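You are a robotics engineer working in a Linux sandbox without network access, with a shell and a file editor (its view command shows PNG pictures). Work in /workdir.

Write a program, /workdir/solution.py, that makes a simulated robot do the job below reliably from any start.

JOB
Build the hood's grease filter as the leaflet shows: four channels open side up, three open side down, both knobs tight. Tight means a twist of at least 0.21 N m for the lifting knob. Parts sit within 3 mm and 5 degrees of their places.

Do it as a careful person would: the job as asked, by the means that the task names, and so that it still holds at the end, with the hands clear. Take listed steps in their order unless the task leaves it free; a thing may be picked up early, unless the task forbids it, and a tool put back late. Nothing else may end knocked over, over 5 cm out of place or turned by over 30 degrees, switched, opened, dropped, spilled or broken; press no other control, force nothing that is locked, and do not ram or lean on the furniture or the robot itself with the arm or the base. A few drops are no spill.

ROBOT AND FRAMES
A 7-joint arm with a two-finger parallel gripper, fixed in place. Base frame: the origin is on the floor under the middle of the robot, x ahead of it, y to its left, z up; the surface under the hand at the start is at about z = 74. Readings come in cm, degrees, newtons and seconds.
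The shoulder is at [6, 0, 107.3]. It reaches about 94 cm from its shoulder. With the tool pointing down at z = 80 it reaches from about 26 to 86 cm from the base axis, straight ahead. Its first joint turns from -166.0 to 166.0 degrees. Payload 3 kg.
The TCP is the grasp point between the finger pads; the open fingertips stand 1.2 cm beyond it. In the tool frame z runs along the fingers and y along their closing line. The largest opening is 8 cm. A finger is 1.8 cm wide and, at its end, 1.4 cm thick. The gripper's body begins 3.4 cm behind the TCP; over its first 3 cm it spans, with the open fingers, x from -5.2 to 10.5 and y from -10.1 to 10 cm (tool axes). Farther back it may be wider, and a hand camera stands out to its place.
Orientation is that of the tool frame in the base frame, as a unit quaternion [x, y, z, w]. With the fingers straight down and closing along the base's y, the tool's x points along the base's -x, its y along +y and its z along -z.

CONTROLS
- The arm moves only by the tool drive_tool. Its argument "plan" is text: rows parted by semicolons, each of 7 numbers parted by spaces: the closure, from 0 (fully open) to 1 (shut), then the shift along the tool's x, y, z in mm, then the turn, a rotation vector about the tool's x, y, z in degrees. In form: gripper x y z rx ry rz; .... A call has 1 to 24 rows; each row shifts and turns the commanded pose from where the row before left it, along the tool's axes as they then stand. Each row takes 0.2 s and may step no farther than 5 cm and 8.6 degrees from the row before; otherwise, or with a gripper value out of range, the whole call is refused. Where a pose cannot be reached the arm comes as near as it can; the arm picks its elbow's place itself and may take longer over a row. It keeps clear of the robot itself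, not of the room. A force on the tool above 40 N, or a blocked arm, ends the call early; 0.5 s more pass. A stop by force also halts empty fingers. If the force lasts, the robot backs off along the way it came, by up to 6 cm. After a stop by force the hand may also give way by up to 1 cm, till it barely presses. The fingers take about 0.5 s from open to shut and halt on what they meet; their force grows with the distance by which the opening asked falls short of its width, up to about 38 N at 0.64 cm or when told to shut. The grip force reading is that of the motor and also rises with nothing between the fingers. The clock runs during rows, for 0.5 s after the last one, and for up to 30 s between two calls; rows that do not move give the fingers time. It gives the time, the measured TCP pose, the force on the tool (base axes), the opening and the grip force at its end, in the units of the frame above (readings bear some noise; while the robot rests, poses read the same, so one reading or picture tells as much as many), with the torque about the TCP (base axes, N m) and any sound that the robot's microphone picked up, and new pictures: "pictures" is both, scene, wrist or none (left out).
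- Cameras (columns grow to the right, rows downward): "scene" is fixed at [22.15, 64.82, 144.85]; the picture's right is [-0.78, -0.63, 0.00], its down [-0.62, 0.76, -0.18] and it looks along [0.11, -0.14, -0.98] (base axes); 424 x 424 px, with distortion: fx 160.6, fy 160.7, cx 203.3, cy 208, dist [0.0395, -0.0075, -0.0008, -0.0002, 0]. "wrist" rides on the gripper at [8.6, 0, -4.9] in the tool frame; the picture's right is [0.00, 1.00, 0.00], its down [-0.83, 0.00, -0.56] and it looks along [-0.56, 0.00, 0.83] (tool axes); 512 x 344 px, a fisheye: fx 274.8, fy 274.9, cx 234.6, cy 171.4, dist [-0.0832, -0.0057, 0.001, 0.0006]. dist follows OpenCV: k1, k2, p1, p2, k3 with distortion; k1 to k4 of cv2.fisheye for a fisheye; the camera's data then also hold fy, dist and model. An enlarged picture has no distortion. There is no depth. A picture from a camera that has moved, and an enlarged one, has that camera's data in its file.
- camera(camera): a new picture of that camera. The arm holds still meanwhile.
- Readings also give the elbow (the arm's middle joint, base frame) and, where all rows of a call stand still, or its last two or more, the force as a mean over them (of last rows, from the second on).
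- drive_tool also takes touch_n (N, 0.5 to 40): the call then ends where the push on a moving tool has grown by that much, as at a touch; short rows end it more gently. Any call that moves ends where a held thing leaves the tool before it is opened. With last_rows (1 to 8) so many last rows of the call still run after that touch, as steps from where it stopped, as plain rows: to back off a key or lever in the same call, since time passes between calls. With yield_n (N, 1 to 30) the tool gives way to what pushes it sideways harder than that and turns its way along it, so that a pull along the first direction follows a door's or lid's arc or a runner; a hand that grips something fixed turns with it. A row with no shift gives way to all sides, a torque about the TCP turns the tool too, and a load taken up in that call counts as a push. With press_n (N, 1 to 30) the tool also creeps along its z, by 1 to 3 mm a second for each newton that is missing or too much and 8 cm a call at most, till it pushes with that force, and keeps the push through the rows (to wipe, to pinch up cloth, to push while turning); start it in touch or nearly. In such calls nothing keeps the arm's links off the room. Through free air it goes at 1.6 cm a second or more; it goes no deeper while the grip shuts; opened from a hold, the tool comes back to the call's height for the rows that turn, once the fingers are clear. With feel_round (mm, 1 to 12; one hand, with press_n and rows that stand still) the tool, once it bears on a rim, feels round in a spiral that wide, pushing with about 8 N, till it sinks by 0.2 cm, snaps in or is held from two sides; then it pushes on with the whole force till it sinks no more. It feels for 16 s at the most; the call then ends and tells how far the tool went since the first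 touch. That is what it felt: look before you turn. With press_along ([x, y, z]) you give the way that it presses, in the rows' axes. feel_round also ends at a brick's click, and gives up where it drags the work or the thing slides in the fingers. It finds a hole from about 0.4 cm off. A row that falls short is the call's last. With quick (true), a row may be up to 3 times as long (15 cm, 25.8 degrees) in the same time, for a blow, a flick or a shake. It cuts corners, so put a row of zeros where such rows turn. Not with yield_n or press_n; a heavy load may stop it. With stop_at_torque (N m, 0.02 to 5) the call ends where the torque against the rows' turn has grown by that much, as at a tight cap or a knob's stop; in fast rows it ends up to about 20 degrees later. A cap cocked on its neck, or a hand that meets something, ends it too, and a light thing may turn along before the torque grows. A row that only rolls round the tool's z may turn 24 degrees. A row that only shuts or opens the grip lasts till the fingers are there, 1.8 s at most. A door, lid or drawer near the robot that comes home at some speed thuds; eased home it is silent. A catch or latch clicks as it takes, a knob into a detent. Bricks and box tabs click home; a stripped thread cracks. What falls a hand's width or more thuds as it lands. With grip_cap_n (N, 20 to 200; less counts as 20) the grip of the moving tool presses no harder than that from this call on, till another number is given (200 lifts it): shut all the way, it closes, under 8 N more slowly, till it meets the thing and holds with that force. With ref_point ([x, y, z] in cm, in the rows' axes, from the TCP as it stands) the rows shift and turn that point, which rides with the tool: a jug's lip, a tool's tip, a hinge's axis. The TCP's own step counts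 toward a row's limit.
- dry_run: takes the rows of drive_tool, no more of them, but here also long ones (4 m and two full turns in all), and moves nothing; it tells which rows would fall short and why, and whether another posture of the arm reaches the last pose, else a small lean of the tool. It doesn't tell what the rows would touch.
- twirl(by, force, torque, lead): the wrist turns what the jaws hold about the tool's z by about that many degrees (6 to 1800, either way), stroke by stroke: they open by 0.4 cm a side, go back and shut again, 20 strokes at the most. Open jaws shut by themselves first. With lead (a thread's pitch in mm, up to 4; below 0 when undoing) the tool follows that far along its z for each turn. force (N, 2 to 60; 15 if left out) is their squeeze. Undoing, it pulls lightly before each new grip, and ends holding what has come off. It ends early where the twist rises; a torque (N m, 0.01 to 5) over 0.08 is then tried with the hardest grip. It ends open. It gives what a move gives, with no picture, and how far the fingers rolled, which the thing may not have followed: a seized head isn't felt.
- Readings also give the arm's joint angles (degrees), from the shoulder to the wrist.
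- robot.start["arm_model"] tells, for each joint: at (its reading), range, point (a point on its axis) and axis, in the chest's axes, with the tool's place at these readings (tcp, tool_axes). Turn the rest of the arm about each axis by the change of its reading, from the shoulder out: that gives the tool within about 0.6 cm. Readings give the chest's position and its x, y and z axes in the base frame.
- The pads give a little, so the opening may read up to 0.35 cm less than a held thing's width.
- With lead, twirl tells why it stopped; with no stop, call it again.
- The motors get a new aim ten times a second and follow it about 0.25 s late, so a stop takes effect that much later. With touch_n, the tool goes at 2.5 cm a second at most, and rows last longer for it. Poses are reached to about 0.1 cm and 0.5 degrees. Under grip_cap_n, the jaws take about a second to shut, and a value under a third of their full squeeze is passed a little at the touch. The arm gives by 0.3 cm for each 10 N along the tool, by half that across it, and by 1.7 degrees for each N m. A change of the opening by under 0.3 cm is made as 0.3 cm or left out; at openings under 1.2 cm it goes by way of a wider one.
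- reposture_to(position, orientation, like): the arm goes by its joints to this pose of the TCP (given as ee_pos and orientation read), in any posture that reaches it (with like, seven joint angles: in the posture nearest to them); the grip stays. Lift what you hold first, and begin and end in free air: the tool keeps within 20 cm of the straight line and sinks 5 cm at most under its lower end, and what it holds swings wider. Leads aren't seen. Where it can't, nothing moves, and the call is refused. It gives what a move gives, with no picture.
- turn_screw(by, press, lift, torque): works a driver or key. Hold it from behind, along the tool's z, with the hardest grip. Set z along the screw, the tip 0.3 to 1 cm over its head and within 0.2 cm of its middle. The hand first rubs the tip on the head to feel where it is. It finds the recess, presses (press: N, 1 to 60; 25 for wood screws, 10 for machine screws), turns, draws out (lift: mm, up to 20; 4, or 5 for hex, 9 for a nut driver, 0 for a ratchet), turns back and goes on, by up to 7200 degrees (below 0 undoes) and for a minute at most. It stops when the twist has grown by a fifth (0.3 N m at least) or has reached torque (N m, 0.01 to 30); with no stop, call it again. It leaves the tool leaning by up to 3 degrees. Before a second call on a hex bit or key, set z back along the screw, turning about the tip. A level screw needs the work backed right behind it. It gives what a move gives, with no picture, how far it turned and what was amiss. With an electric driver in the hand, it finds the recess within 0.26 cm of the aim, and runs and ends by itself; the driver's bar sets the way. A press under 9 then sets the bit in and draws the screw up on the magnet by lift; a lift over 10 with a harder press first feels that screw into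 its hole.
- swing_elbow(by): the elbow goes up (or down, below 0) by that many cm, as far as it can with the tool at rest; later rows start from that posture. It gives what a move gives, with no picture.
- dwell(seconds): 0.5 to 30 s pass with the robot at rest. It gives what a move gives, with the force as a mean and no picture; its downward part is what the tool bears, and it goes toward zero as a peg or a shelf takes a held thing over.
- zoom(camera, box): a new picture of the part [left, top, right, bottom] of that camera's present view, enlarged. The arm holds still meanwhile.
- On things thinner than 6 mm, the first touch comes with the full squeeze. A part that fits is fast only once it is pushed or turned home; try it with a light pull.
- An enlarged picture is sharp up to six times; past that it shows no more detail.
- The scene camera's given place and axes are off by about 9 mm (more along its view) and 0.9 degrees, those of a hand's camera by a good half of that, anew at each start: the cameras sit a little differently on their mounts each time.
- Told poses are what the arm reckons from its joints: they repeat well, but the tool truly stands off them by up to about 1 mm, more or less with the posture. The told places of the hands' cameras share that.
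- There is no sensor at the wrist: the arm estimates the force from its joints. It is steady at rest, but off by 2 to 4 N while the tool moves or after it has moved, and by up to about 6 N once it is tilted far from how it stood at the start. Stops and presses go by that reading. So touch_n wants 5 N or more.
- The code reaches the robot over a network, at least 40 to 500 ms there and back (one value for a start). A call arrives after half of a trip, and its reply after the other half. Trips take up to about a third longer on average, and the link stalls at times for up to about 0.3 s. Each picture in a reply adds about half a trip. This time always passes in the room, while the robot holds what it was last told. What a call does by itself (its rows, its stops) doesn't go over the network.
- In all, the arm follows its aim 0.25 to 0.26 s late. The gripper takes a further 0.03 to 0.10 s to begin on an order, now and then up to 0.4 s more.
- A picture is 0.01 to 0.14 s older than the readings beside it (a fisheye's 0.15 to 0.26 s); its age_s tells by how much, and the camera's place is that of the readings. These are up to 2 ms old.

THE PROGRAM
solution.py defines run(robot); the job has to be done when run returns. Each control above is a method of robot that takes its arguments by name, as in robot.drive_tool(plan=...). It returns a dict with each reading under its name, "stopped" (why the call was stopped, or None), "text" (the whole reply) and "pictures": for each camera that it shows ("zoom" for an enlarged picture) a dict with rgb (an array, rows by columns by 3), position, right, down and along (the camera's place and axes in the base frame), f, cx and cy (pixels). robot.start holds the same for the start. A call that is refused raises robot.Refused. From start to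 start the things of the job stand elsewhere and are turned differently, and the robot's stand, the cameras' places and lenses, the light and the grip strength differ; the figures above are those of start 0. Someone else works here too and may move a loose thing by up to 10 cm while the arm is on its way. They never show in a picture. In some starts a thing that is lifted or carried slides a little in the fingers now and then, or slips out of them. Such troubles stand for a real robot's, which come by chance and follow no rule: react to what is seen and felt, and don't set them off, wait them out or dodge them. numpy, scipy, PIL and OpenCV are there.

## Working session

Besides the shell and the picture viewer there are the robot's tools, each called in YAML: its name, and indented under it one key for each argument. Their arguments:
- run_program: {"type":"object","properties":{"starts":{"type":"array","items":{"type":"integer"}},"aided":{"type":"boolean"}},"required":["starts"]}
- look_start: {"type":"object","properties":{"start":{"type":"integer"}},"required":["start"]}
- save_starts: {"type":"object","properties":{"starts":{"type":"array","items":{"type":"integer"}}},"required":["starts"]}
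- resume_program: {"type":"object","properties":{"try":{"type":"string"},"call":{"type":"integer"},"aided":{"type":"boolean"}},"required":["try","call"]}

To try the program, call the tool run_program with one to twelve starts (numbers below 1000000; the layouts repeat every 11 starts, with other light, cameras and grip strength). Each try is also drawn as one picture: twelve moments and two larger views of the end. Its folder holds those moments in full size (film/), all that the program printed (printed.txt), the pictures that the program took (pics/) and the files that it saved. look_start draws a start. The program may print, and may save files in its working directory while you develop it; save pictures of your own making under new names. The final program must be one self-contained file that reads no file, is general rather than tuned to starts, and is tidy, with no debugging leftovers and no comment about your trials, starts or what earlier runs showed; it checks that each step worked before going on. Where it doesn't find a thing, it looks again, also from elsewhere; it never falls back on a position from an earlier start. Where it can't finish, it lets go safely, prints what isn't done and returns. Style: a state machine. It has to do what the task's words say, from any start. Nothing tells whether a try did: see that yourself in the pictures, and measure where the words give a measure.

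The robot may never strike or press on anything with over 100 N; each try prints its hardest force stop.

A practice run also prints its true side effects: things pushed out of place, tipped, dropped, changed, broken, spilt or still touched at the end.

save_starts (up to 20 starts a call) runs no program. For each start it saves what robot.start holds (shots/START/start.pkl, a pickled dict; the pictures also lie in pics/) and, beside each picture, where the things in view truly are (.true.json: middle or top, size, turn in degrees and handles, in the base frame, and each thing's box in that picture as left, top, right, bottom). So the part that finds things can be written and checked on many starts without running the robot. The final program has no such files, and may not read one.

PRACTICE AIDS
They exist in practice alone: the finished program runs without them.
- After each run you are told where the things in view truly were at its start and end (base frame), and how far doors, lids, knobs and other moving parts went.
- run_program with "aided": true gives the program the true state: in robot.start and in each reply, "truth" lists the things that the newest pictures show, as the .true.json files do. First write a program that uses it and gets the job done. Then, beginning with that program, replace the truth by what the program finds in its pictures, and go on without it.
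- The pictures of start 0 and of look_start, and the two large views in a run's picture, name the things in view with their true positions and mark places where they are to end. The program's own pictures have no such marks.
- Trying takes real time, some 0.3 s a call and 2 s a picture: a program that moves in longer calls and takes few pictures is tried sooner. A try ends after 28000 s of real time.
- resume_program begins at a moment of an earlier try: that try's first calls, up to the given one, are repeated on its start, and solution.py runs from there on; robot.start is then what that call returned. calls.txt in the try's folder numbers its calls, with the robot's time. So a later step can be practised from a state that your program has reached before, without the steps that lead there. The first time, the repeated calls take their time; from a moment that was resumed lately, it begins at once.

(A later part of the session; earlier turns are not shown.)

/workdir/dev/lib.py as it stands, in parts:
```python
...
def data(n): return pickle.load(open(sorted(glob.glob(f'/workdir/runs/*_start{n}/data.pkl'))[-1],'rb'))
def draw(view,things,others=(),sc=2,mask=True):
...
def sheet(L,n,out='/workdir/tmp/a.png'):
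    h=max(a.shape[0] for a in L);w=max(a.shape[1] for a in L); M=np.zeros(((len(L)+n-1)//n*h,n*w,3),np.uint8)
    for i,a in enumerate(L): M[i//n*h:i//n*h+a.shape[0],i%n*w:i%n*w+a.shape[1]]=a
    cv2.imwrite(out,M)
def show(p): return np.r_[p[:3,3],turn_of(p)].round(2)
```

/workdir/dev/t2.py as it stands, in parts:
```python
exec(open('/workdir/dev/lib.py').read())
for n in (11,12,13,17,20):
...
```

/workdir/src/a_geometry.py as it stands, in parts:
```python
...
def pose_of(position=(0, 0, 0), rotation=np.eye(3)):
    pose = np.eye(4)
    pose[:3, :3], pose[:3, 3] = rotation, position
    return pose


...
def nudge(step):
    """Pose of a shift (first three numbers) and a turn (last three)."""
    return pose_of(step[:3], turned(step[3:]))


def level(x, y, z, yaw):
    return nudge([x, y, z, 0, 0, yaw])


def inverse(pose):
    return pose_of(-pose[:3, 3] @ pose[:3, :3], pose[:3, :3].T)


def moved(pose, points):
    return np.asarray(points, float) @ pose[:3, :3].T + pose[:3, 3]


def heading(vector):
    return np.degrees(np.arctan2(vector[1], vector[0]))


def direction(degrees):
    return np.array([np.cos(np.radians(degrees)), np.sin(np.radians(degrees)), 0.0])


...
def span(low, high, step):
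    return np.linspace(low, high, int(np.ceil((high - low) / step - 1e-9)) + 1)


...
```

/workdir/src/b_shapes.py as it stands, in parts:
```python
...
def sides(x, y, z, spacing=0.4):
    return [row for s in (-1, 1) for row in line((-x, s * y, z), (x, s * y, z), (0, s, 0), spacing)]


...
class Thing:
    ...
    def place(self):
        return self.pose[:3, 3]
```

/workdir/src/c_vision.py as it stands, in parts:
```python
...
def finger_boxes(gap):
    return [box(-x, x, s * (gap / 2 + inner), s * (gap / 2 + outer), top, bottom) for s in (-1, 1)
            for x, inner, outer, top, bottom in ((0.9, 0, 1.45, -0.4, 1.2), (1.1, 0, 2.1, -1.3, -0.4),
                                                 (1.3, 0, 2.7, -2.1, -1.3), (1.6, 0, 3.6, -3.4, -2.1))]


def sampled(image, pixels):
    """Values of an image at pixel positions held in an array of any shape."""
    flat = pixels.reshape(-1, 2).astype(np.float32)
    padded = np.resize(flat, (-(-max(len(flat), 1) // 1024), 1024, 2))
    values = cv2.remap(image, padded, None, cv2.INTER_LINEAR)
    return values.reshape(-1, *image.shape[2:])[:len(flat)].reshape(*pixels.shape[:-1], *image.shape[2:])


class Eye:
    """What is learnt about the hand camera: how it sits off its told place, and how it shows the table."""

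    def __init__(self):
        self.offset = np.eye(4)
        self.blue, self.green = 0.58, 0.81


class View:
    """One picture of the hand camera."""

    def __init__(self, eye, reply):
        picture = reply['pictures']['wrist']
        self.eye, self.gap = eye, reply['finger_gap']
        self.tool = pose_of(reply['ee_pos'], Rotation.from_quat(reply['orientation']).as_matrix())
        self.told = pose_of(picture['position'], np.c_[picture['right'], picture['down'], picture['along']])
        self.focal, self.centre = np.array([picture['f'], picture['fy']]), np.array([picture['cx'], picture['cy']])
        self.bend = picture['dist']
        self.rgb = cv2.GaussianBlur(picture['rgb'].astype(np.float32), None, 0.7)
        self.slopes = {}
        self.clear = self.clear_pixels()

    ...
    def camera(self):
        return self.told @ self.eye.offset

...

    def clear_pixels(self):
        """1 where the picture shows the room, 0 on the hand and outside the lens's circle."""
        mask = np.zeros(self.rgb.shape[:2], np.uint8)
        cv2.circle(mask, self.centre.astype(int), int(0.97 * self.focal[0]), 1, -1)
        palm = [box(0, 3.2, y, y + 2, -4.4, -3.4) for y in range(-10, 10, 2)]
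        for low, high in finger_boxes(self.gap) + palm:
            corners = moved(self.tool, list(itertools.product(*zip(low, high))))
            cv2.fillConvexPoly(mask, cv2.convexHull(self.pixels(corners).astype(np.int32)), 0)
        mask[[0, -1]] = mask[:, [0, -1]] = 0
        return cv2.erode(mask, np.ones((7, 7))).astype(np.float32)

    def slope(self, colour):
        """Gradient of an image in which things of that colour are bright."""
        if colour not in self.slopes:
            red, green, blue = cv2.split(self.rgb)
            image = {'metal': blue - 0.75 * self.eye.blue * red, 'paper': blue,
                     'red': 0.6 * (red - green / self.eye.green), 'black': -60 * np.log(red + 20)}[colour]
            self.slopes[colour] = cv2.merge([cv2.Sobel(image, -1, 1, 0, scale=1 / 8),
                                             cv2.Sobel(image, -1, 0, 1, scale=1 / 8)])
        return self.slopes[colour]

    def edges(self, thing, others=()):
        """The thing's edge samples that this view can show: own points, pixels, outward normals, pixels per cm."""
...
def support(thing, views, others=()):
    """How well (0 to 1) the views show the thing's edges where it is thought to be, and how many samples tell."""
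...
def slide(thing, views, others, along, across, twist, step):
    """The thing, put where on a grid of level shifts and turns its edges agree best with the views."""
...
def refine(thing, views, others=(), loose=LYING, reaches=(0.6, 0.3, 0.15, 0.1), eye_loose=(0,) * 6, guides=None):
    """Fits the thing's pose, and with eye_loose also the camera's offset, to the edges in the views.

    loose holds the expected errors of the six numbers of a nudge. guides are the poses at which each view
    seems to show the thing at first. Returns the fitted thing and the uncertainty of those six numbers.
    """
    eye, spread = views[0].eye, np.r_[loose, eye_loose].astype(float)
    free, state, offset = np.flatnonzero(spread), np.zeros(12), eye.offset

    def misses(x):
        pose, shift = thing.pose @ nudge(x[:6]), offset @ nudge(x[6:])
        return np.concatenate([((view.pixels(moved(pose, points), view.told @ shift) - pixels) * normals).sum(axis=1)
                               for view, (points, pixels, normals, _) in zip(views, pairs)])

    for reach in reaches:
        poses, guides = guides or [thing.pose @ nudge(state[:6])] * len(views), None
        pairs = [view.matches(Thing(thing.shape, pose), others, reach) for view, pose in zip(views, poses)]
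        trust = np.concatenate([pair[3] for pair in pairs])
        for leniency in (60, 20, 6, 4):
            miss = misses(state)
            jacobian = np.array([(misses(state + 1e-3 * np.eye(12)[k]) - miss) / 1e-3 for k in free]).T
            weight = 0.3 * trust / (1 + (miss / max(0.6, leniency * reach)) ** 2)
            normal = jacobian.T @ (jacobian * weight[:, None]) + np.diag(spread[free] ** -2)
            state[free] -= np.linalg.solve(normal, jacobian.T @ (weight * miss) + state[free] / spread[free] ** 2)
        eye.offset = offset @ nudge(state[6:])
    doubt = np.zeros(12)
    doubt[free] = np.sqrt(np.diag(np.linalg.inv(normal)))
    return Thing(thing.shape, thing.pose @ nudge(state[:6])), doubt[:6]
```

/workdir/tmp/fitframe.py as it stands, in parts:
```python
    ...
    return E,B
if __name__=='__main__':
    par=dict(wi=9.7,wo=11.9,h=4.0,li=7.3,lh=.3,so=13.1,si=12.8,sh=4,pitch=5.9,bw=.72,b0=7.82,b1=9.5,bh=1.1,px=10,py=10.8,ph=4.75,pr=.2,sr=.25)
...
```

View /workdir/tmp/a.png

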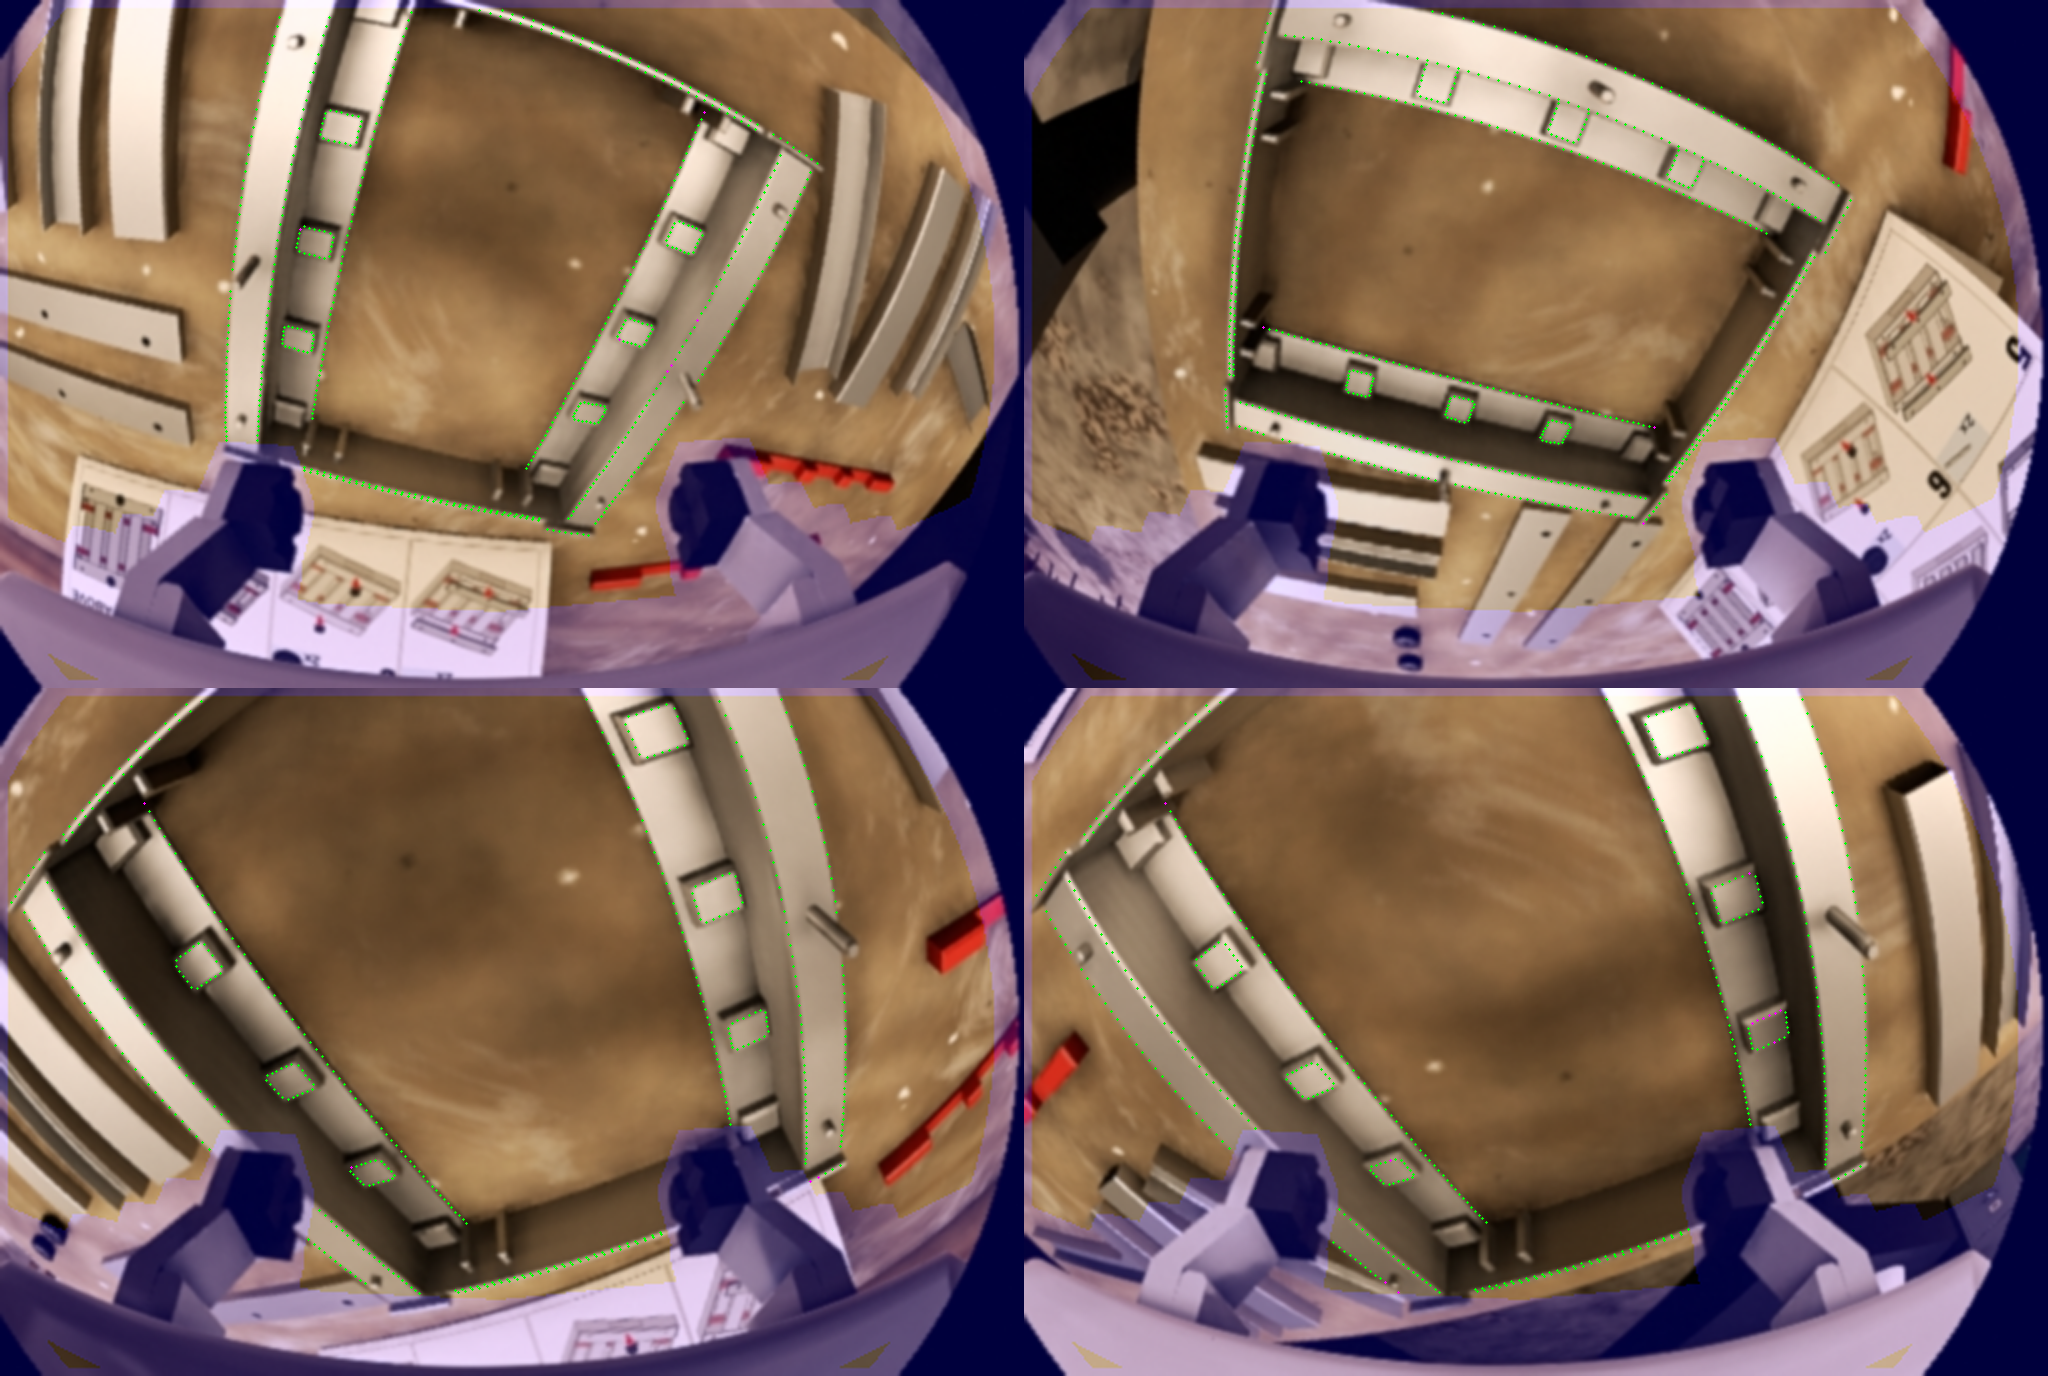

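```bash
cd /workdir && python3 - <<'EOF'
s=open('src/c_vision.py').read()
a=s.index('class Eye:'); b=s.index('class View:')
s=s[:a]+'''def tool_pose(reply):
    return pose_of(reply['ee_pos'], Rotation.from_quat(reply['orientation']).as_matrix())


class Eye:
    """The hand camera's pose on the tool: as told at first, then as calibrated."""

    def __init__(self, reply):
        picture = reply['pictures']['wrist']
        axes = np.c_[picture['right'], picture['down'], picture['along']]
        self.told = inverse(tool_pose(reply)) @ pose_of(picture['position'], Rotation.from_matrix(axes).as_matrix())
        self.mount = self.told


'''+s[b:]
s=s.replace('''        self.eye, self.gap = eye, reply['finger_gap']
        self.tool = pose_of(reply['ee_pos'], Rotation.from_quat(reply['orientation']).as_matrix())
        self.told = pose_of(picture['position'], np.c_[picture['right'], picture['down'], picture['along']])
''','''        self.eye, self.gap, self.tool = eye, reply['finger_gap'], tool_pose(reply)
''')
s=s.replace('self.told @ self.eye.offset','self.tool @ self.eye.mount').replace('eye.offset','eye.mount').replace('view.told @ shift','view.tool @ mount')
s=s.replace("pose, shift = thing.pose @ nudge(x[:6]), offset @ nudge(x[6:])","pose, mount = thing.pose @ nudge(x[:6]), first_mount @ nudge(x[6:])").replace("free, state, offset =","free, state, first_mount =").replace("offset @ nudge(state[6:])","first_mount @ nudge(state[6:])")
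s=s.replace("blue - 0.75 * self.eye.blue * red","blue - 0.44 * red").replace("0.6 * (red - green / self.eye.green)","0.6 * (red - 1.25 * green)")
s=s.replace("box(0, 3.2, y, y + 2, -4.4, -3.4)","box(-3, 2.2, y, y + 2, -4.4, -3.4)")
s=s.replace('''        for low, high in finger_boxes(self.gap) + palm:
            corners = moved(self.tool, list(itertools.product(*zip(low, high))))
            cv2.fillConvexPoly(mask, cv2.convexHull(self.pixels(corners).astype(np.int32)), 0)
''','''        for low, high in finger_boxes(self.gap) + palm:
            self.cover(mask, moved(self.tool, list(itertools.product(*zip(low, high)))))
''')
s=s.replace('''    def clear_pixels(self):''','''    def cover(self, mask, points):
        """Blanks what a convex body with these points hides."""
        cv2.fillConvexPoly(mask, cv2.convexHull(self.pixels(points).astype(np.int32)), 0)

    def clear_pixels(self):''')
open('src/c_vision.py','w').write(s)
EOF
cat > src/d_finding.py <<'EOF'

# ---------------------------------------------------------------- finding things on the table

def bar_contrasts(length, width, y=0.0):
    """Pairs of patches (x, y, length, width), the first on a bar and the second beside it."""
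    pairs = [((x, y, length / 3, 0.7 * width), (x, y + s * (width / 2 + 0.75), length / 3, 0.9))
             for x in (-length / 3, 0, length / 3) for s in (-1, 1)]
    return pairs + 2 * [((s * (length / 2 - 1.0), y, 1.5, 0.7 * width), (s * (length / 2 + 1.0), y, 1.5, 0.7 * width))
                        for s in (-1, 1)]


FRAME_PATTERN = bar_contrasts(26.0, 5.4, 9.6) + bar_contrasts(26.0, 5.4, -9.6)
LEAFLET_PATTERN = ([((x, 1.5, 8, 2.4), (x, -1.2, 8, 1.5)) for x in (-16, -8, 0, 8, 16)]
                   + [((x, 12, 12, 12), (x, -1.2, 8, 1.5)) for x in (-12, 0, 12)]
                   + [((s * 19, 1.5, 3, 2.4), (s * 24.5, 0.9, 3, 1.5)) for s in (-1, 1)])
KNOB_PATTERN = [((0, 0, 2.1, 2.1), (*(3.0 * direction(a))[:2], 1.5, 1.5)) for a in range(0, 360, 45)]


class Map:
    """The views put together as one picture from straight above."""
    CELL, SIZE = 0.3, 500

    def __init__(self, views, centre, height, leaflet=None):
        self.centre = np.array([centre[0], centre[1], TABLE])
        steps = (np.arange(self.SIZE) - self.SIZE / 2) * self.CELL
        points = self.centre + np.dstack([*np.meshgrid(steps, steps), np.full((self.SIZE,) * 2, height)])
        total, weights = 1e-9 * np.array([160.0, 130.0, 92.0]), 1e-9
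        for view in views:
            mask, pixels = view.clear.copy(), view.pixels(points)
            if leaflet:
                view.cover(mask, moved(leaflet.pose, leaflet.shape.cloud))
            weight = sampled(mask, pixels) * (50 / np.linalg.norm(points - view.camera[:3, 3], axis=2)) ** 12
            total, weights = total + sampled(view.rgb, pixels) * weight[..., None], weights + weight[..., None]
        red, green, blue = cv2.split((total / weights).astype(np.float32))
        self.images = {'metal': blue / (red + 10), 'paper': blue / 400, 'red': 0.4 * (red - green) / (red + 20),
                       'black': -0.2 * np.log(red + 20)}

    def find(self, colour, pattern, angles, count):
        """The level poses at which the pattern of contrasts is met best."""
        middle, found = self.SIZE / 2, []
        for angle in angles:
            image = cv2.warpAffine(self.images[colour], cv2.getRotationMatrix2D((middle, middle), float(angle), 1),
                                   (self.SIZE,) * 2, borderMode=cv2.BORDER_REPLICATE)
            means = {size: cv2.blur(image, tuple(2 * int(s / self.CELL / 2) + 1 for s in size))
                     for size in {patch[2:] for pair in pattern for patch in pair}}
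            score = 0
            for pair in pattern:
                on, off = (np.roll(means[p[2:]], (-round(p[1] / self.CELL), -round(p[0] / self.CELL)), (0, 1))
                           for p in pair)
                score = score + (on - off) / (np.abs(on - off) + 0.08) / len(pattern)
            for row, column in np.argwhere((score == cv2.dilate(score, np.ones((9, 9)))) & (score > 0.15)):
                offset = moved(level(0, 0, 0, angle), self.CELL * np.array([column - middle, row - middle, 0]))
                found.append((score[row, column], level(*(self.centre + offset), angle)))
        poses = []
        for _, pose in sorted(found, key=lambda entry: -entry[0]):
            if all(np.linalg.norm((pose - other)[:3, 3]) > 3.5 for other in poses):
                poses.append(pose)
            if len(poses) == count:
                break
        return poses


def nearest(views, place, count, others=()):
    """The views that show that place from nearest by."""
    showing = [view for view in views if sampled(view.clear, view.pixels(place + span(-6, 6, 6)[:, None] * [1, 1, 0])).any()]
    return sorted(showing, key=lambda view: np.linalg.norm(view.camera[:3, 3] - place))[:count]


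def best_fit(guesses, views, others, along, across, twist):
    """Fits each guess and returns (support, thing) for the one that explains the most edges."""
    results = []
    for guess in guesses:
        thing = refine(slide(guess, views, others, along, across, twist, 0.3), views, others, reaches=(0.4, 0.2))[0]
        quality, count = support(thing, views, others)
        results.append(((quality - 0.35) * count, quality if count > 20 else 0, thing))
    return max(results, key=lambda result: result[0])[1:]


def find_frame(views, centre):
    """The frame, roughly, from views of an uncalibrated camera; None if it isn't there."""
    fits = [best_fit([Thing(FRAME, pose)], nearest(views, pose[:3, 3], 1) or views[:1], (), 3, 3, 5)
            for pose in Map(views, centre, 2.0).find('metal', FRAME_PATTERN, range(0, 180, 4), 3)]
    quality, frame = max(fits, key=lambda fit: fit[0], default=(0, None))
    return frame if quality > 0.45 else None


def find_leaflet(views, frame):
    behind = heading(frame.place) - 90
    poses = Map(views, frame.place, 0.0).find('paper', LEAFLET_PATTERN, span(behind - 70, behind + 70, 3), 3)
    fits = [best_fit([Thing(LEAFLET, pose)], views, [frame], 3, 1.5, 3) for pose in poses]
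    quality, leaflet = max(fits, key=lambda fit: fit[0], default=(0, None))
    return leaflet if quality > 0.4 else None


def overlap(first, second):
    """Share of the first thing's footprint that lies in the second's."""
    local = moved(inverse(second.pose) @ first.pose, first.shape.cloud)
    low, high = second.shape.boxes[:, 0].min(axis=0), second.shape.boxes[:, 1].max(axis=0)
    return ((local > low - 0.2) & (local < high + 0.2))[:, :2].all(axis=1).mean()


def find_parts(views, frame, leaflet):
    """The parts that lie loose on the table, best seen first."""
    plan, fixed, fits = Map(views, frame.place, 1.3, leaflet), [frame, leaflet], []
    angles = range(0, 180, 3)
    for pattern, turns, count, forms, along in (
            (bar_contrasts(19.1, 4.0), angles, 16, [(TROUGH, 0), (CAP, 0)], 2.4),
            (bar_contrasts(25.4, 3.6), angles, 14, [(RAIL, 0), (RAIL, 180)], 1.2),
            (bar_contrasts(25.4, 1.8), angles, 4, [(COMB, 0)], 6.0),
            (KNOB_PATTERN, [0], 6, [(KNOB, 0)], 1.2)):
        for pose in plan.find(forms[0][0].colour, pattern, turns, count):
            guesses = [Thing(shape, pose @ level(0, 0, 0, yaw)) for shape, yaw in forms]
            near = nearest(views, pose[:3, 3], 3)
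            if near and all(overlap(guesses[0], other) < 0.5 for other in fixed):
                fits.append(best_fit(guesses, near, fixed, along, 0.9, 3 * (len(turns) > 1)))
    parts = []
    for quality, part in sorted(fits, key=lambda fit: -fit[0]):
        if quality > 0.3 and all(overlap(part, other) < 0.3 for other in parts):
            part.quality = quality
            parts.append(part)
    return parts


def calibrate(frame, views):
    """Fits the camera's mount and the frame together to views from several sides."""
    guides = [refine(slide(frame, [view], (), 2.7, 2.7, 3, 0.18), [view], loose=(1,) * 6, reaches=(0.5, 0.25))[0].pose
              for view in views]
    frame = refine(frame, views, reaches=(0.3, 0.3, 0.15, 0.1), eye_loose=(1,) * 6, guides=guides)[0]
    return frame, min(support(frame, [view])[0] for view in views)

EOF
cat > dev/t3.py <<'EOF'
exec(open('/workdir/dev/lib.py').read())
def topview(V,c,things,leaf=None):
    m=Map(V,c,1.3,leaf); im=np.clip((m.images['metal']-.3)*400,0,255).astype(np.uint8); im=np.dstack([im]*3)
    im[...,2]=np.clip(im[...,2]+np.clip(m.images['red']-.12,0,1)*1500,0,255)
    for t in things:
        lo,hi=t.shape.boxes[:,0].min(0),t.shape.boxes[:,1].max(0)
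        P=moved(t.pose,[[lo[0],lo[1],0],[hi[0],lo[1],0],[hi[0],hi[1],0],[lo[0],hi[1],0]]); q=((P-m.centre)[:,:2]/m.CELL+250)
        col={TROUGH:(0,255,0),CAP:(255,100,0),RAIL:(0,255,255),COMB:(255,0,255),KNOB:(0,150,255)}.get(t.shape,(255,255,0))
        cv2.polylines(im,[(q*16).astype(np.int32)],True,col,1,cv2.LINE_AA,4)
        if hasattr(t,'quality'): cv2.putText(im,'%d'%(t.quality*100),q[0].astype(int),0,.35,col,1)
    return im
if __name__=='__main__':
  L=[]
  for n in map(int,sys.argv[1:]):
    D=data(n); eye=Eye(D['start']); V=[View(eye,r) for r in D['survey']]; t0=time.time()
    F=find_frame(V,D['start']['ee_pos']); t1=time.time()
    if F is None: print(n,'no frame'); continue
    q0=support(F,nearest(V,F.place,1))[0]
    if D['cal']: F,q=calibrate(F,[View(eye,r) for r in D['cal']])
    else:
        F,q=calibrate(F,nearest(V,F.place,3))
    for v in V: v.clear=v.clear_pixels()
    t2=time.time(); Lf=find_leaflet(V,F); t3=time.time()
    P=find_parts(V,F,Lf) if Lf else []
    print(n,'frame',show(F.pose),'%.2f %.2f'%(q0,q),'leaf',Lf and (show(Lf.pose@level(0,9.65,0,0)),round(support(Lf,V,[F])[0],2)),[sum(p.shape is s for p in P) for s in (TROUGH,CAP,COMB,RAIL,KNOB)],np.diff([t0,t1,t2,t3,time.time()]).round(1))
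    L.append(topview(V,F.place,[F]+[Lf]*bool(Lf)+P,Lf))
  sheet(L,4)
EOF
python3 dev/t3.py 11 12 13 14 15 16 17 18 19 20 21
```

```text
11 frame [34.29 46.34 74.    0.    0.   40.33] 0.49 0.84 leaf None [0, 0, 0, 0, 0] [1.  1.2 0.9 0. ]
12 frame [ 40.37  46.77  74.     0.     0.   134.59] 0.71 0.45 leaf None [0, 0, 0, 0, 0] [1.  1.2 0.9 0. ]
13 frame [46.65 19.38 74.    0.    0.    7.35] 0.84 0.85 leaf None [0, 0, 0, 0, 0] [1.1 1.3 1.  0. ]
14 frame [ 33.78  38.5   74.     0.     0.   136.65] 0.81 0.87 leaf None [0, 0, 0, 0, 0] [1.  0.5 0.9 0. ]
15 frame [32.05 37.87 74.    0.    0.   43.93] 0.86 0.86 leaf None [0, 0, 0, 0, 0] [1.1 0.6 0.9 0. ]
16 frame [ 28.78  39.41  74.     0.     0.   133.66] 0.80 0.82 leaf None [0, 0, 0, 0, 0] [1.1 0.5 0.9 0. ]
17 frame [ 120.59   55.51   74.     -0.     -0.   -179.05] 0.52 0.00 leaf None [0, 0, 0, 0, 0] [1.1 0.1 0.8 0. ]
18 frame [29.72 43.83 74.    0.    0.   28.43] 0.85 0.83 leaf None [0, 0, 0, 0, 0] [1.  0.5 0.7 0. ]
19 frame [47.64  9.3  74.    0.    0.    4.12] 0.55 0.88 leaf None [0, 0, 0, 0, 0] [0.9 0.5 0.9 0. ]
20 frame [ 49.46  20.81  74.     0.     0.   176.75] 0.80 0.82 leaf None [0, 0, 0, 0, 0] [1.  1.1 0.8 0. ]
21 frame [ 29.59  36.65  74.     0.     0.   133.49] 0.52 0.86 leaf None [0, 0, 0, 0, 0] [0.9 0.5 0.8 0. ]
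```

View /workdir/tmp/a.png

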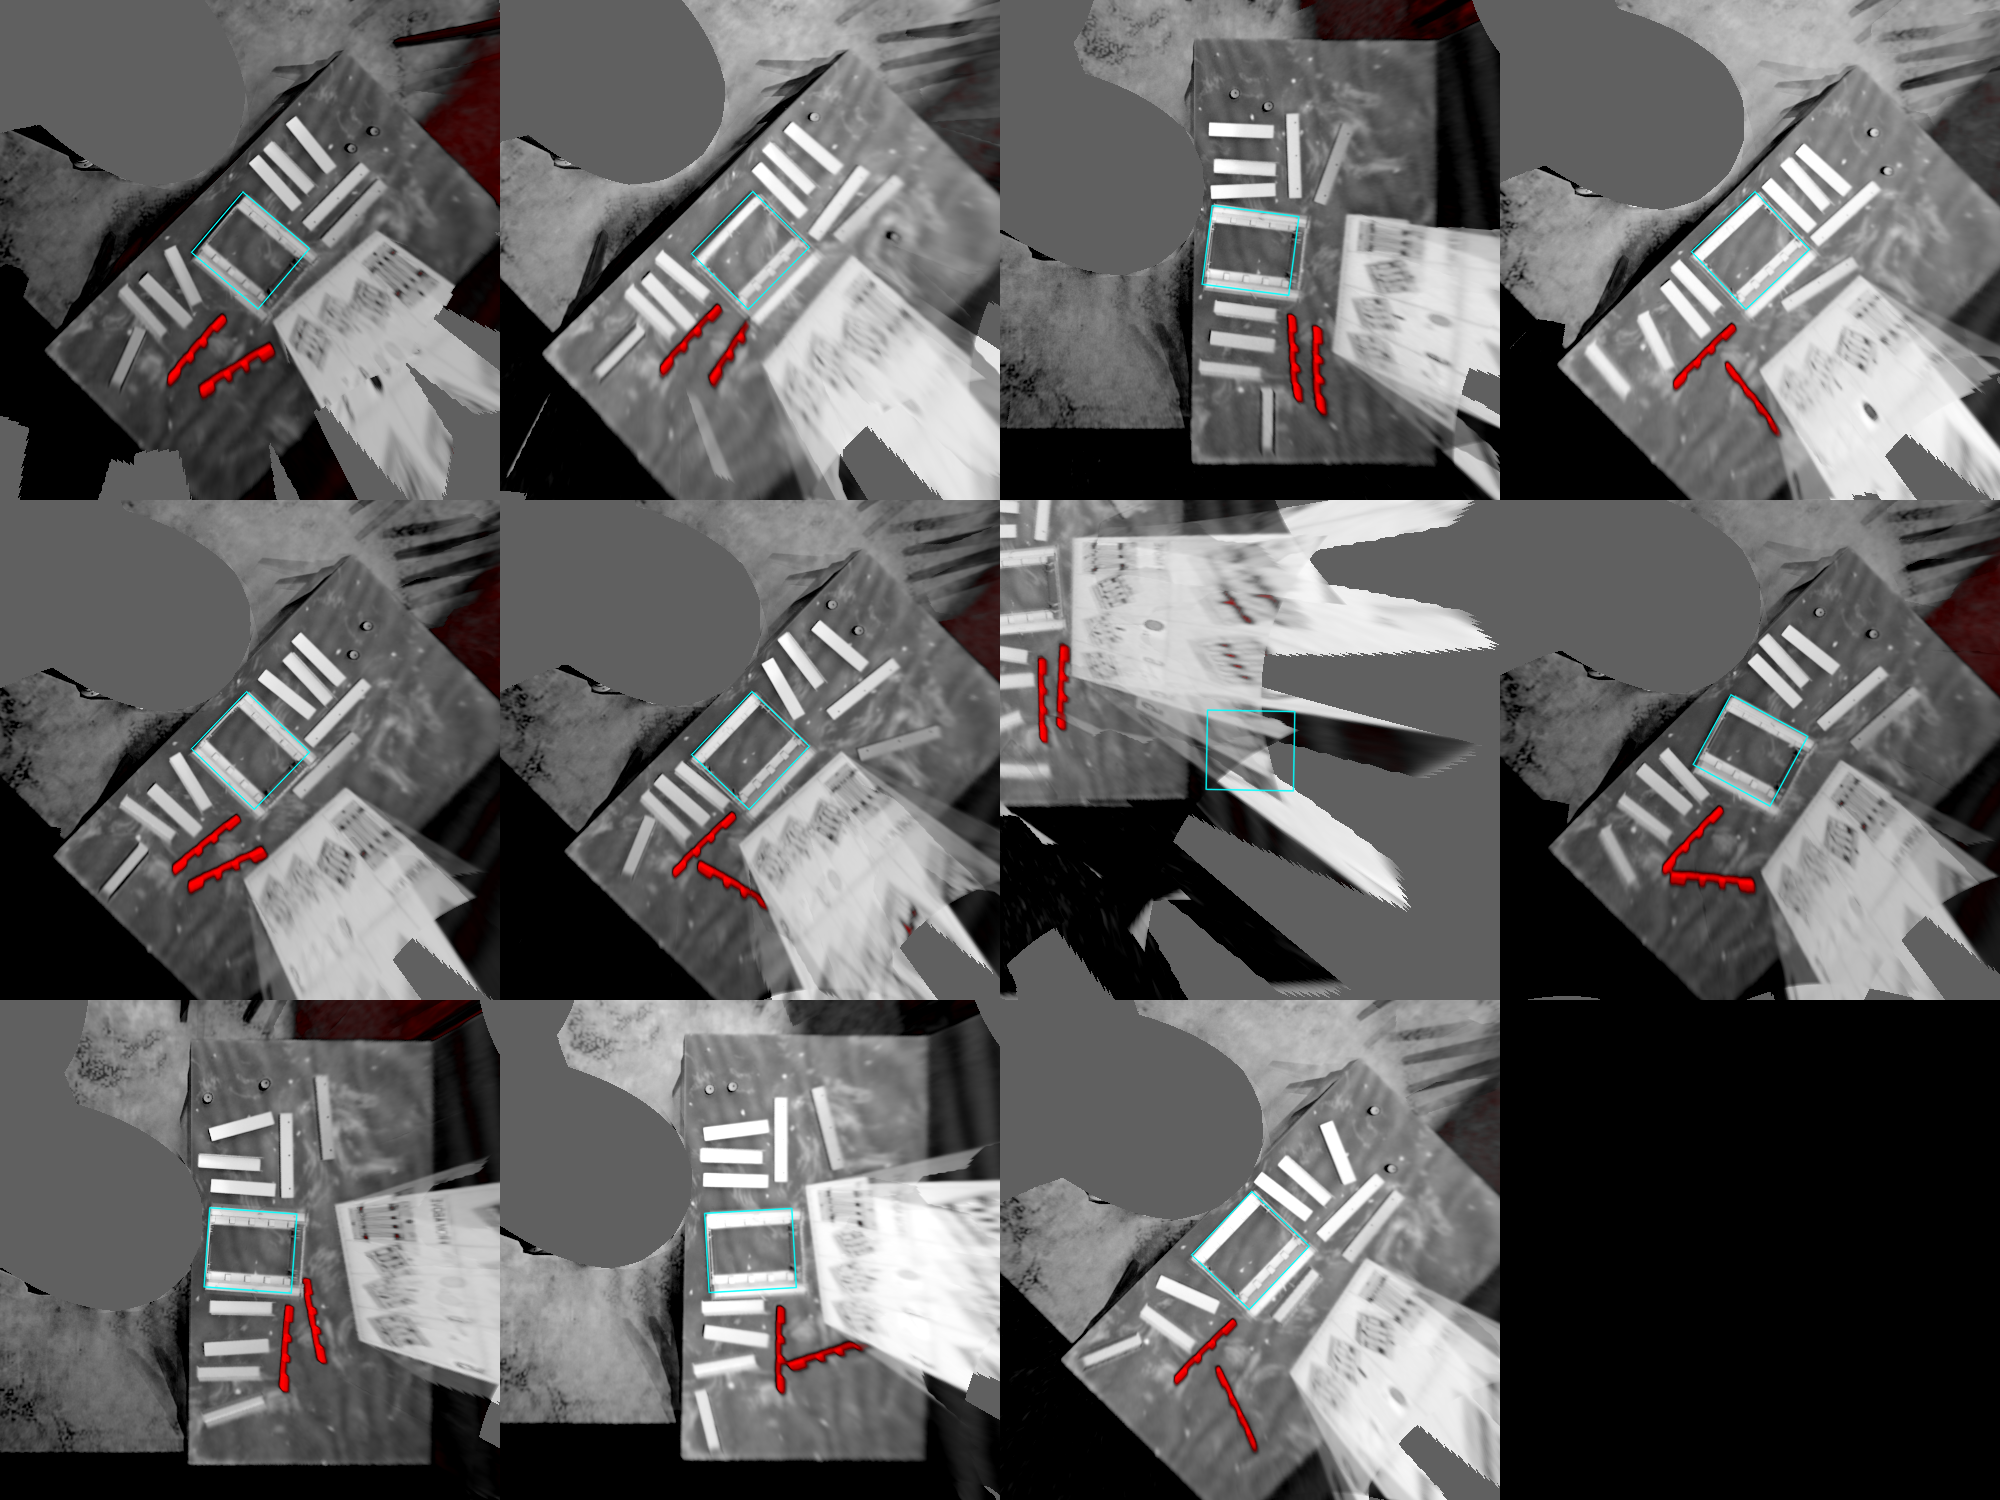

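```bash
cd /workdir && python3 - <<'EOF'
s=open('src/d_finding.py').read()
a=s.index('def find_frame'); b=s.index('def find_leaflet')
s=s[:a]+'''def seeming(frame, view):
    """The frame as one view of a badly known camera seems to show it, with its support there."""
    fits = [refine(slide(Thing(FRAME, frame.pose @ level(0, 0, z, 0)), [view], (), 3, 3, 4, 0.25), [view],
                   loose=(1,) * 6, reaches=(0.5, 0.25))[0] for z in (-1.5, 0, 1.5)]
    return max(((support(fit, [view])[0], fit) for fit in fits), key=lambda fit: fit[0])


def find_frame(views, centre):
    """The frame, roughly; None if the views don't show it."""
    for pose in Map(views, centre, 2.0).find('metal', FRAME_PATTERN, range(0, 180, 4), 4):
        for view in nearest(views, pose[:3, 3], 2):
            quality, frame = seeming(Thing(FRAME, pose), view)
            if quality > 0.6:
                return Thing(FRAME, level(*frame.place[:2], TABLE, heading(frame.pose[:, 0])))
    return None


'''+s[b:]
a=s.index('    guides = [refine(slide'); b=s.index('    frame = refine(frame, views, reaches=(0.3')
s=s[:a]+"    guides = [seeming(frame, view)[1].pose for view in views]\n"+s[b:]
s=s.replace("""                found.append((score[row, column], level(*(self.centre + offset), angle)))
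""","""                if np.linalg.norm((self.centre + offset)[:2]) < self.RANGE:
                    found.append((score[row, column], level(*(self.centre + offset), angle)))
""").replace("CELL, SIZE = 0.3, 500","CELL, SIZE, RANGE = 0.3, 500, 102")
open('src/d_finding.py','w').write(s)
EOF
cat > dev/t4.py <<'EOF'
exec(open('/workdir/dev/lib.py').read())
L=[]
for n,tr in ((11,(63.6,62,-41)),(13,(84.2,30.3,-84))):
    D=data(n); eye=Eye(D['start']); V=[View(eye,r) for r in D['survey']]
    F=find_frame(V,D['start']['ee_pos']); F,q=calibrate(F,[View(eye,r) for r in D['cal']])
    for v in V: v.clear=v.clear_pixels()
    T=Thing(LEAFLET,level(tr[0],tr[1],TABLE,tr[2])@level(0,-9.65,0,0))
    behind = heading(frame.place if 0 else F.place) - 90
    print(show(T.pose),[show(p) for p in Map(V, F.place, 0.0).find('paper', LEAFLET_PATTERN, span(behind - 70, behind + 70, 3), 3)])
    L+=[draw(v,[T],[F]) for v in nearest(V,T.place,2)]
sheet(L,2)
EOF
python3 dev/t4.py
```

```text
[ 57.27  54.72  74.     0.     0.   -41.  ] [array([-24.2 ,  96.13,  74.  ,   0.  ,   0.  ,  33.5 ]), array([-33.71,  89.84,  74.  ,   0.  ,   0.  ,  33.5 ]), array([-28.2 ,  93.48,  74.  ,   0.  ,   0.  ,  33.5 ])]
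[ 74.6   29.29  74.     0.     0.   -84.  ] [array([14.3 , 91.51, 74.  ,  0.  ,  0.  ,  2.56]), array([22.29, 93.06, 74.  ,  0.  ,  0.  , -0.42]), array([38.15, 94.59, 74.  ,  0.  ,  0.  , -6.37])]
```

View /workdir/tmp/a.png

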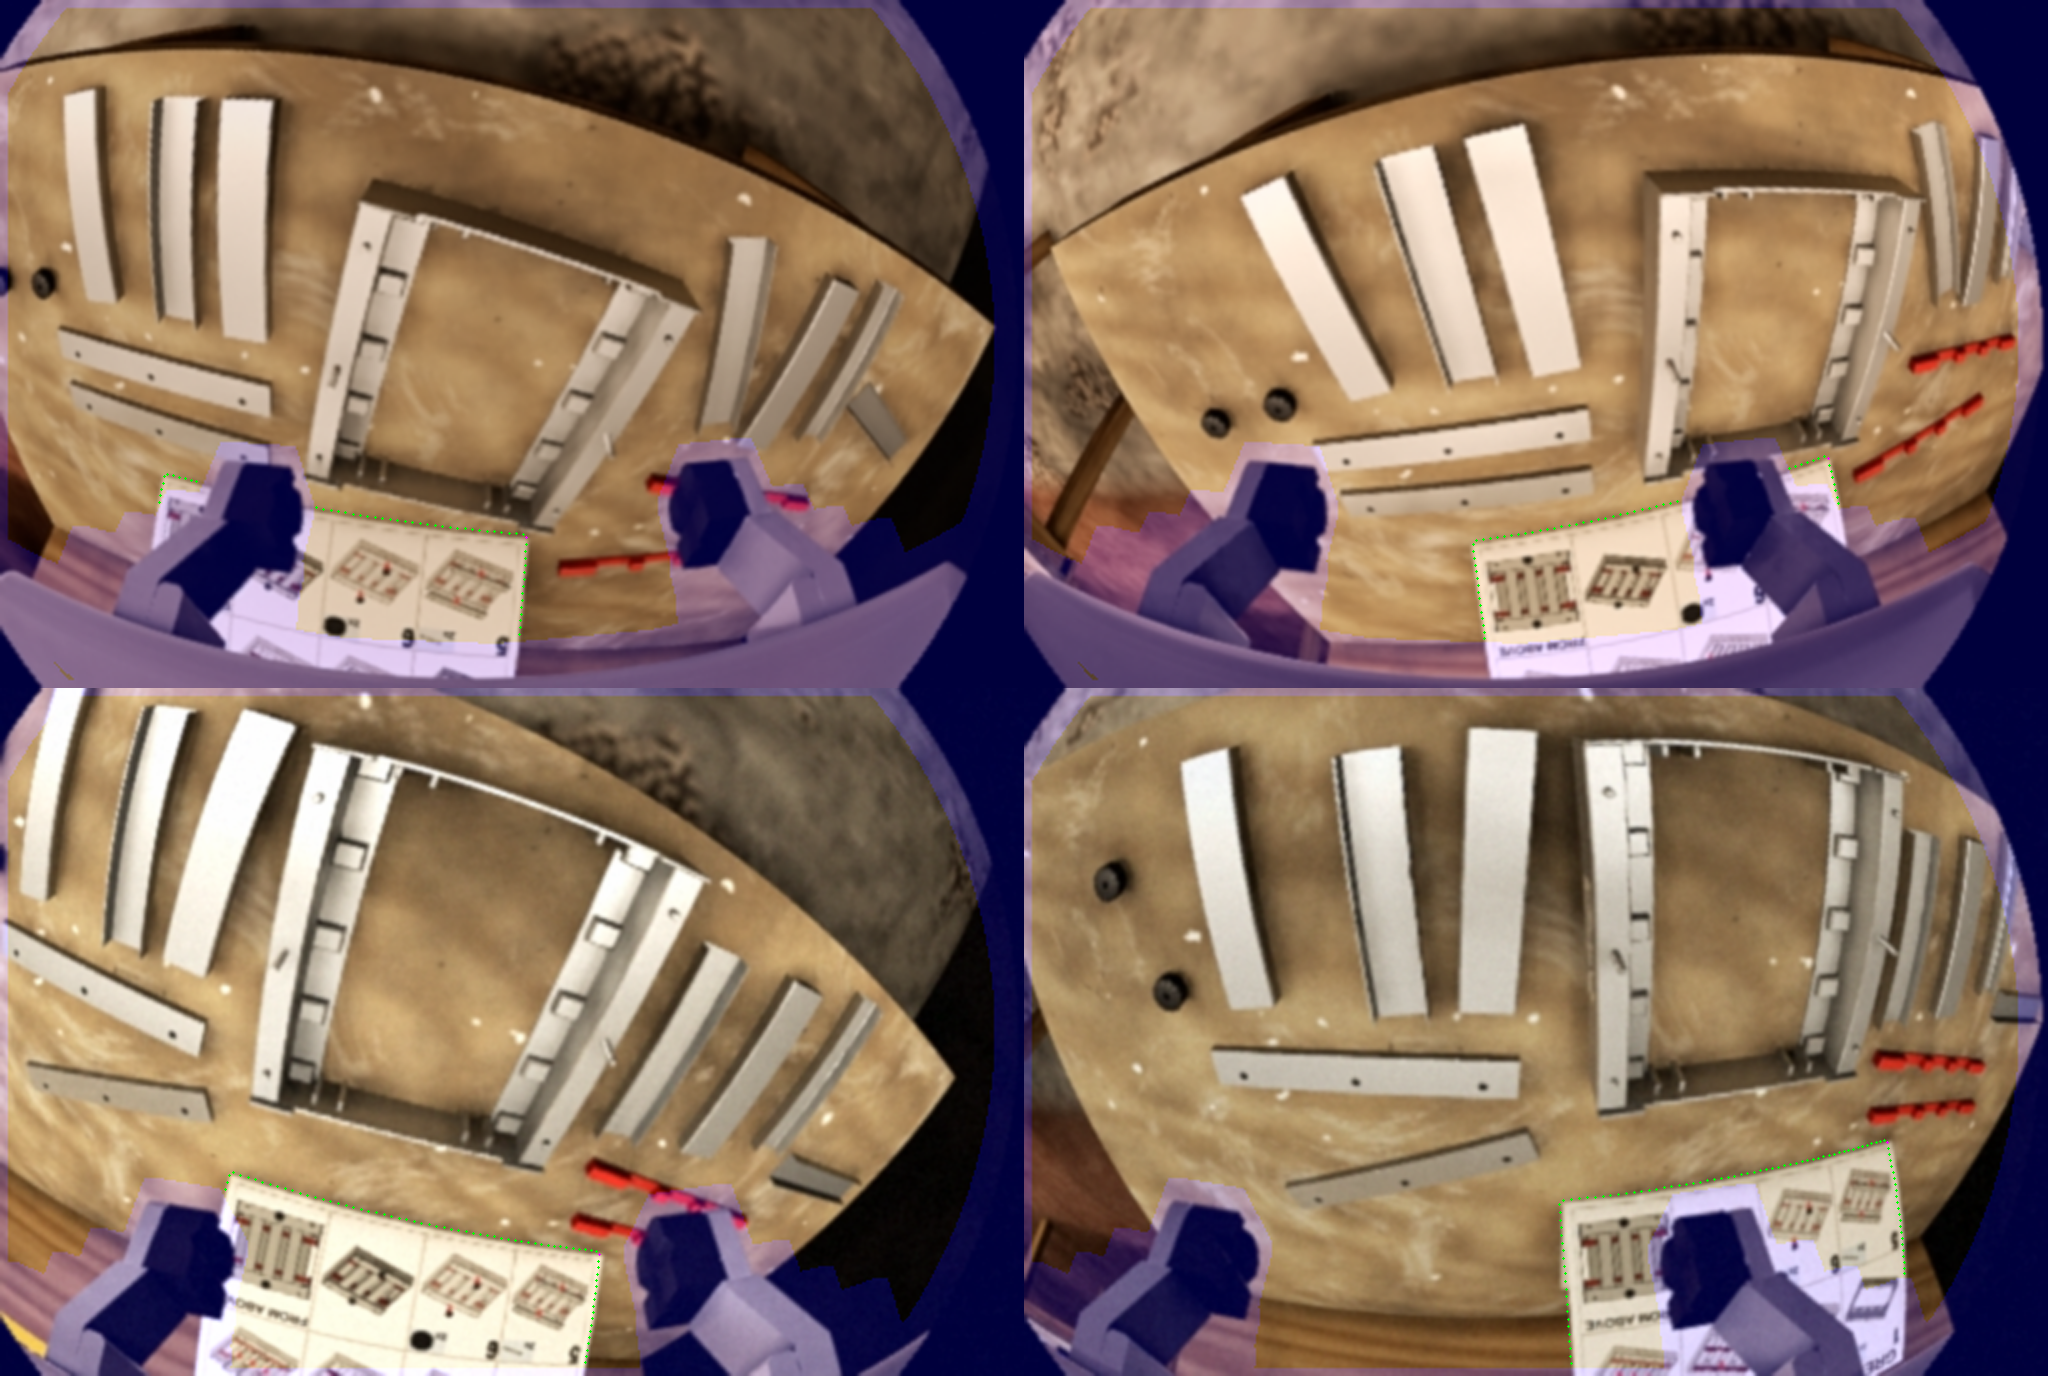

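```bash
cd /workdir && python3 - <<'EOF'
s=open('src/d_finding.py').read()
s=s.replace("""{'metal': blue / (red + 10), 'paper': blue / 400, 'red': 0.4 * (red - green) / (red + 20),
                       'black': -0.2 * np.log(red + 20)}""","""{'metal': blue / (red + 10), 'paper': np.maximum(blue - 0.6 * red, 0) / 200,
                       'red': 0.4 * (red - green) / (red + 20), 'black': -0.2 * np.log(red + 20)}""")
open('src/d_finding.py','w').write(s)
EOF
python3 dev/t3.py 11 12 13 14 15 16 17 18 19 20 21
```

```text
11 frame [34.29 46.34 74.    0.    0.   40.33] 0.39 0.84 leaf (array([ 64.  ,  62.6 ,  74.  ,   0.  ,   0.  , -41.26]), np.float64(0.95)) [6, 3, 3, 2, 5] [1.  1.9 0.7 3.8]
12 frame [ 40.33  46.46  74.     0.     0.   134.93] 0.24 0.83 leaf (array([ 64.77,  70.91,  74.  ,   0.  ,   0.  , -49.5 ]), np.float64(0.95)) [5, 3, 2, 3, 5] [0.9 1.8 0.7 3.7]
13 frame [46.65 19.38 74.    0.    0.    7.36] 0.82 0.85 leaf (array([ 84.68,  30.72,  74.  ,   0.  ,   0.  , -84.05]), np.float64(0.95)) [5, 4, 2, 2, 4] [1.6 2.1 0.9 4.7]
14 frame [ 33.78  38.5   74.     0.     0.   136.64] 0.74 0.87 leaf (array([ 59.47,  68.64,  74.  ,   0.  ,   0.  , -43.67]), np.float64(0.95)) [5, 2, 2, 3, 5] [1.1 0.9 1.  4.6]
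15 frame [32.05 37.87 74.    0.    0.   43.93] 0.85 0.86 leaf (array([ 52.93,  71.34,  74.  ,   0.  ,   0.  , -42.15]), np.float64(0.95)) [5, 3, 2, 2, 5] [1.2 1.  1.  4.8]
16 frame [ 28.78  39.42  74.     0.     0.   133.67] 0.76 0.82 leaf (array([ 48.07,  61.93,  74.  ,   0.  ,   0.  , -42.26]), np.float64(0.95)) [5, 3, 2, 4, 5] [1.2 0.9 0.9 4.4]
17 frame [ 48.24   8.97  74.     0.     0.   175.22] 0.56 0.86 leaf (array([ 78.54,  14.55,  74.  ,   0.  ,   0.  , -88.12]), np.float64(0.95)) [5, 3, 2, 3, 4] [1.2 2.2 1.  5. ]
18 frame [29.72 43.83 74.    0.    0.   28.43] 0.84 0.83 leaf (array([ 53.9 ,  70.32,  74.  ,   0.  ,   0.  , -54.64]), np.float64(0.94)) [4, 4, 2, 3, 4] [1.1 0.9 0.9 4.4]
19 frame [47.64  9.3  74.    0.    0.    4.12] 0.56 0.88 leaf (array([  87.8 ,   14.39,   74.  ,   -0.  ,   -0.  , -100.21]), np.float64(0.95)) [7, 2, 2, 2, 4] [1.  0.9 0.9 4.6]
20 frame [ 49.46  20.81  74.     0.     0.   176.74] 0.78 0.82 leaf (array([ 79.67,  20.9 ,  74.  ,  -0.  ,  -0.  , -97.76]), np.float64(0.93)) [6, 2, 2, 2, 5] [1.8 2.3 1.  4.8]
21 frame [ 29.58  36.67  74.     0.     0.   133.51] 0.52 0.86 leaf (array([ 62.04,  62.79,  74.  ,   0.  ,   0.  , -56.16]), np.float64(0.95)) [4, 4, 2, 3, 4] [1.1 0.9 1.  4.3]
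```

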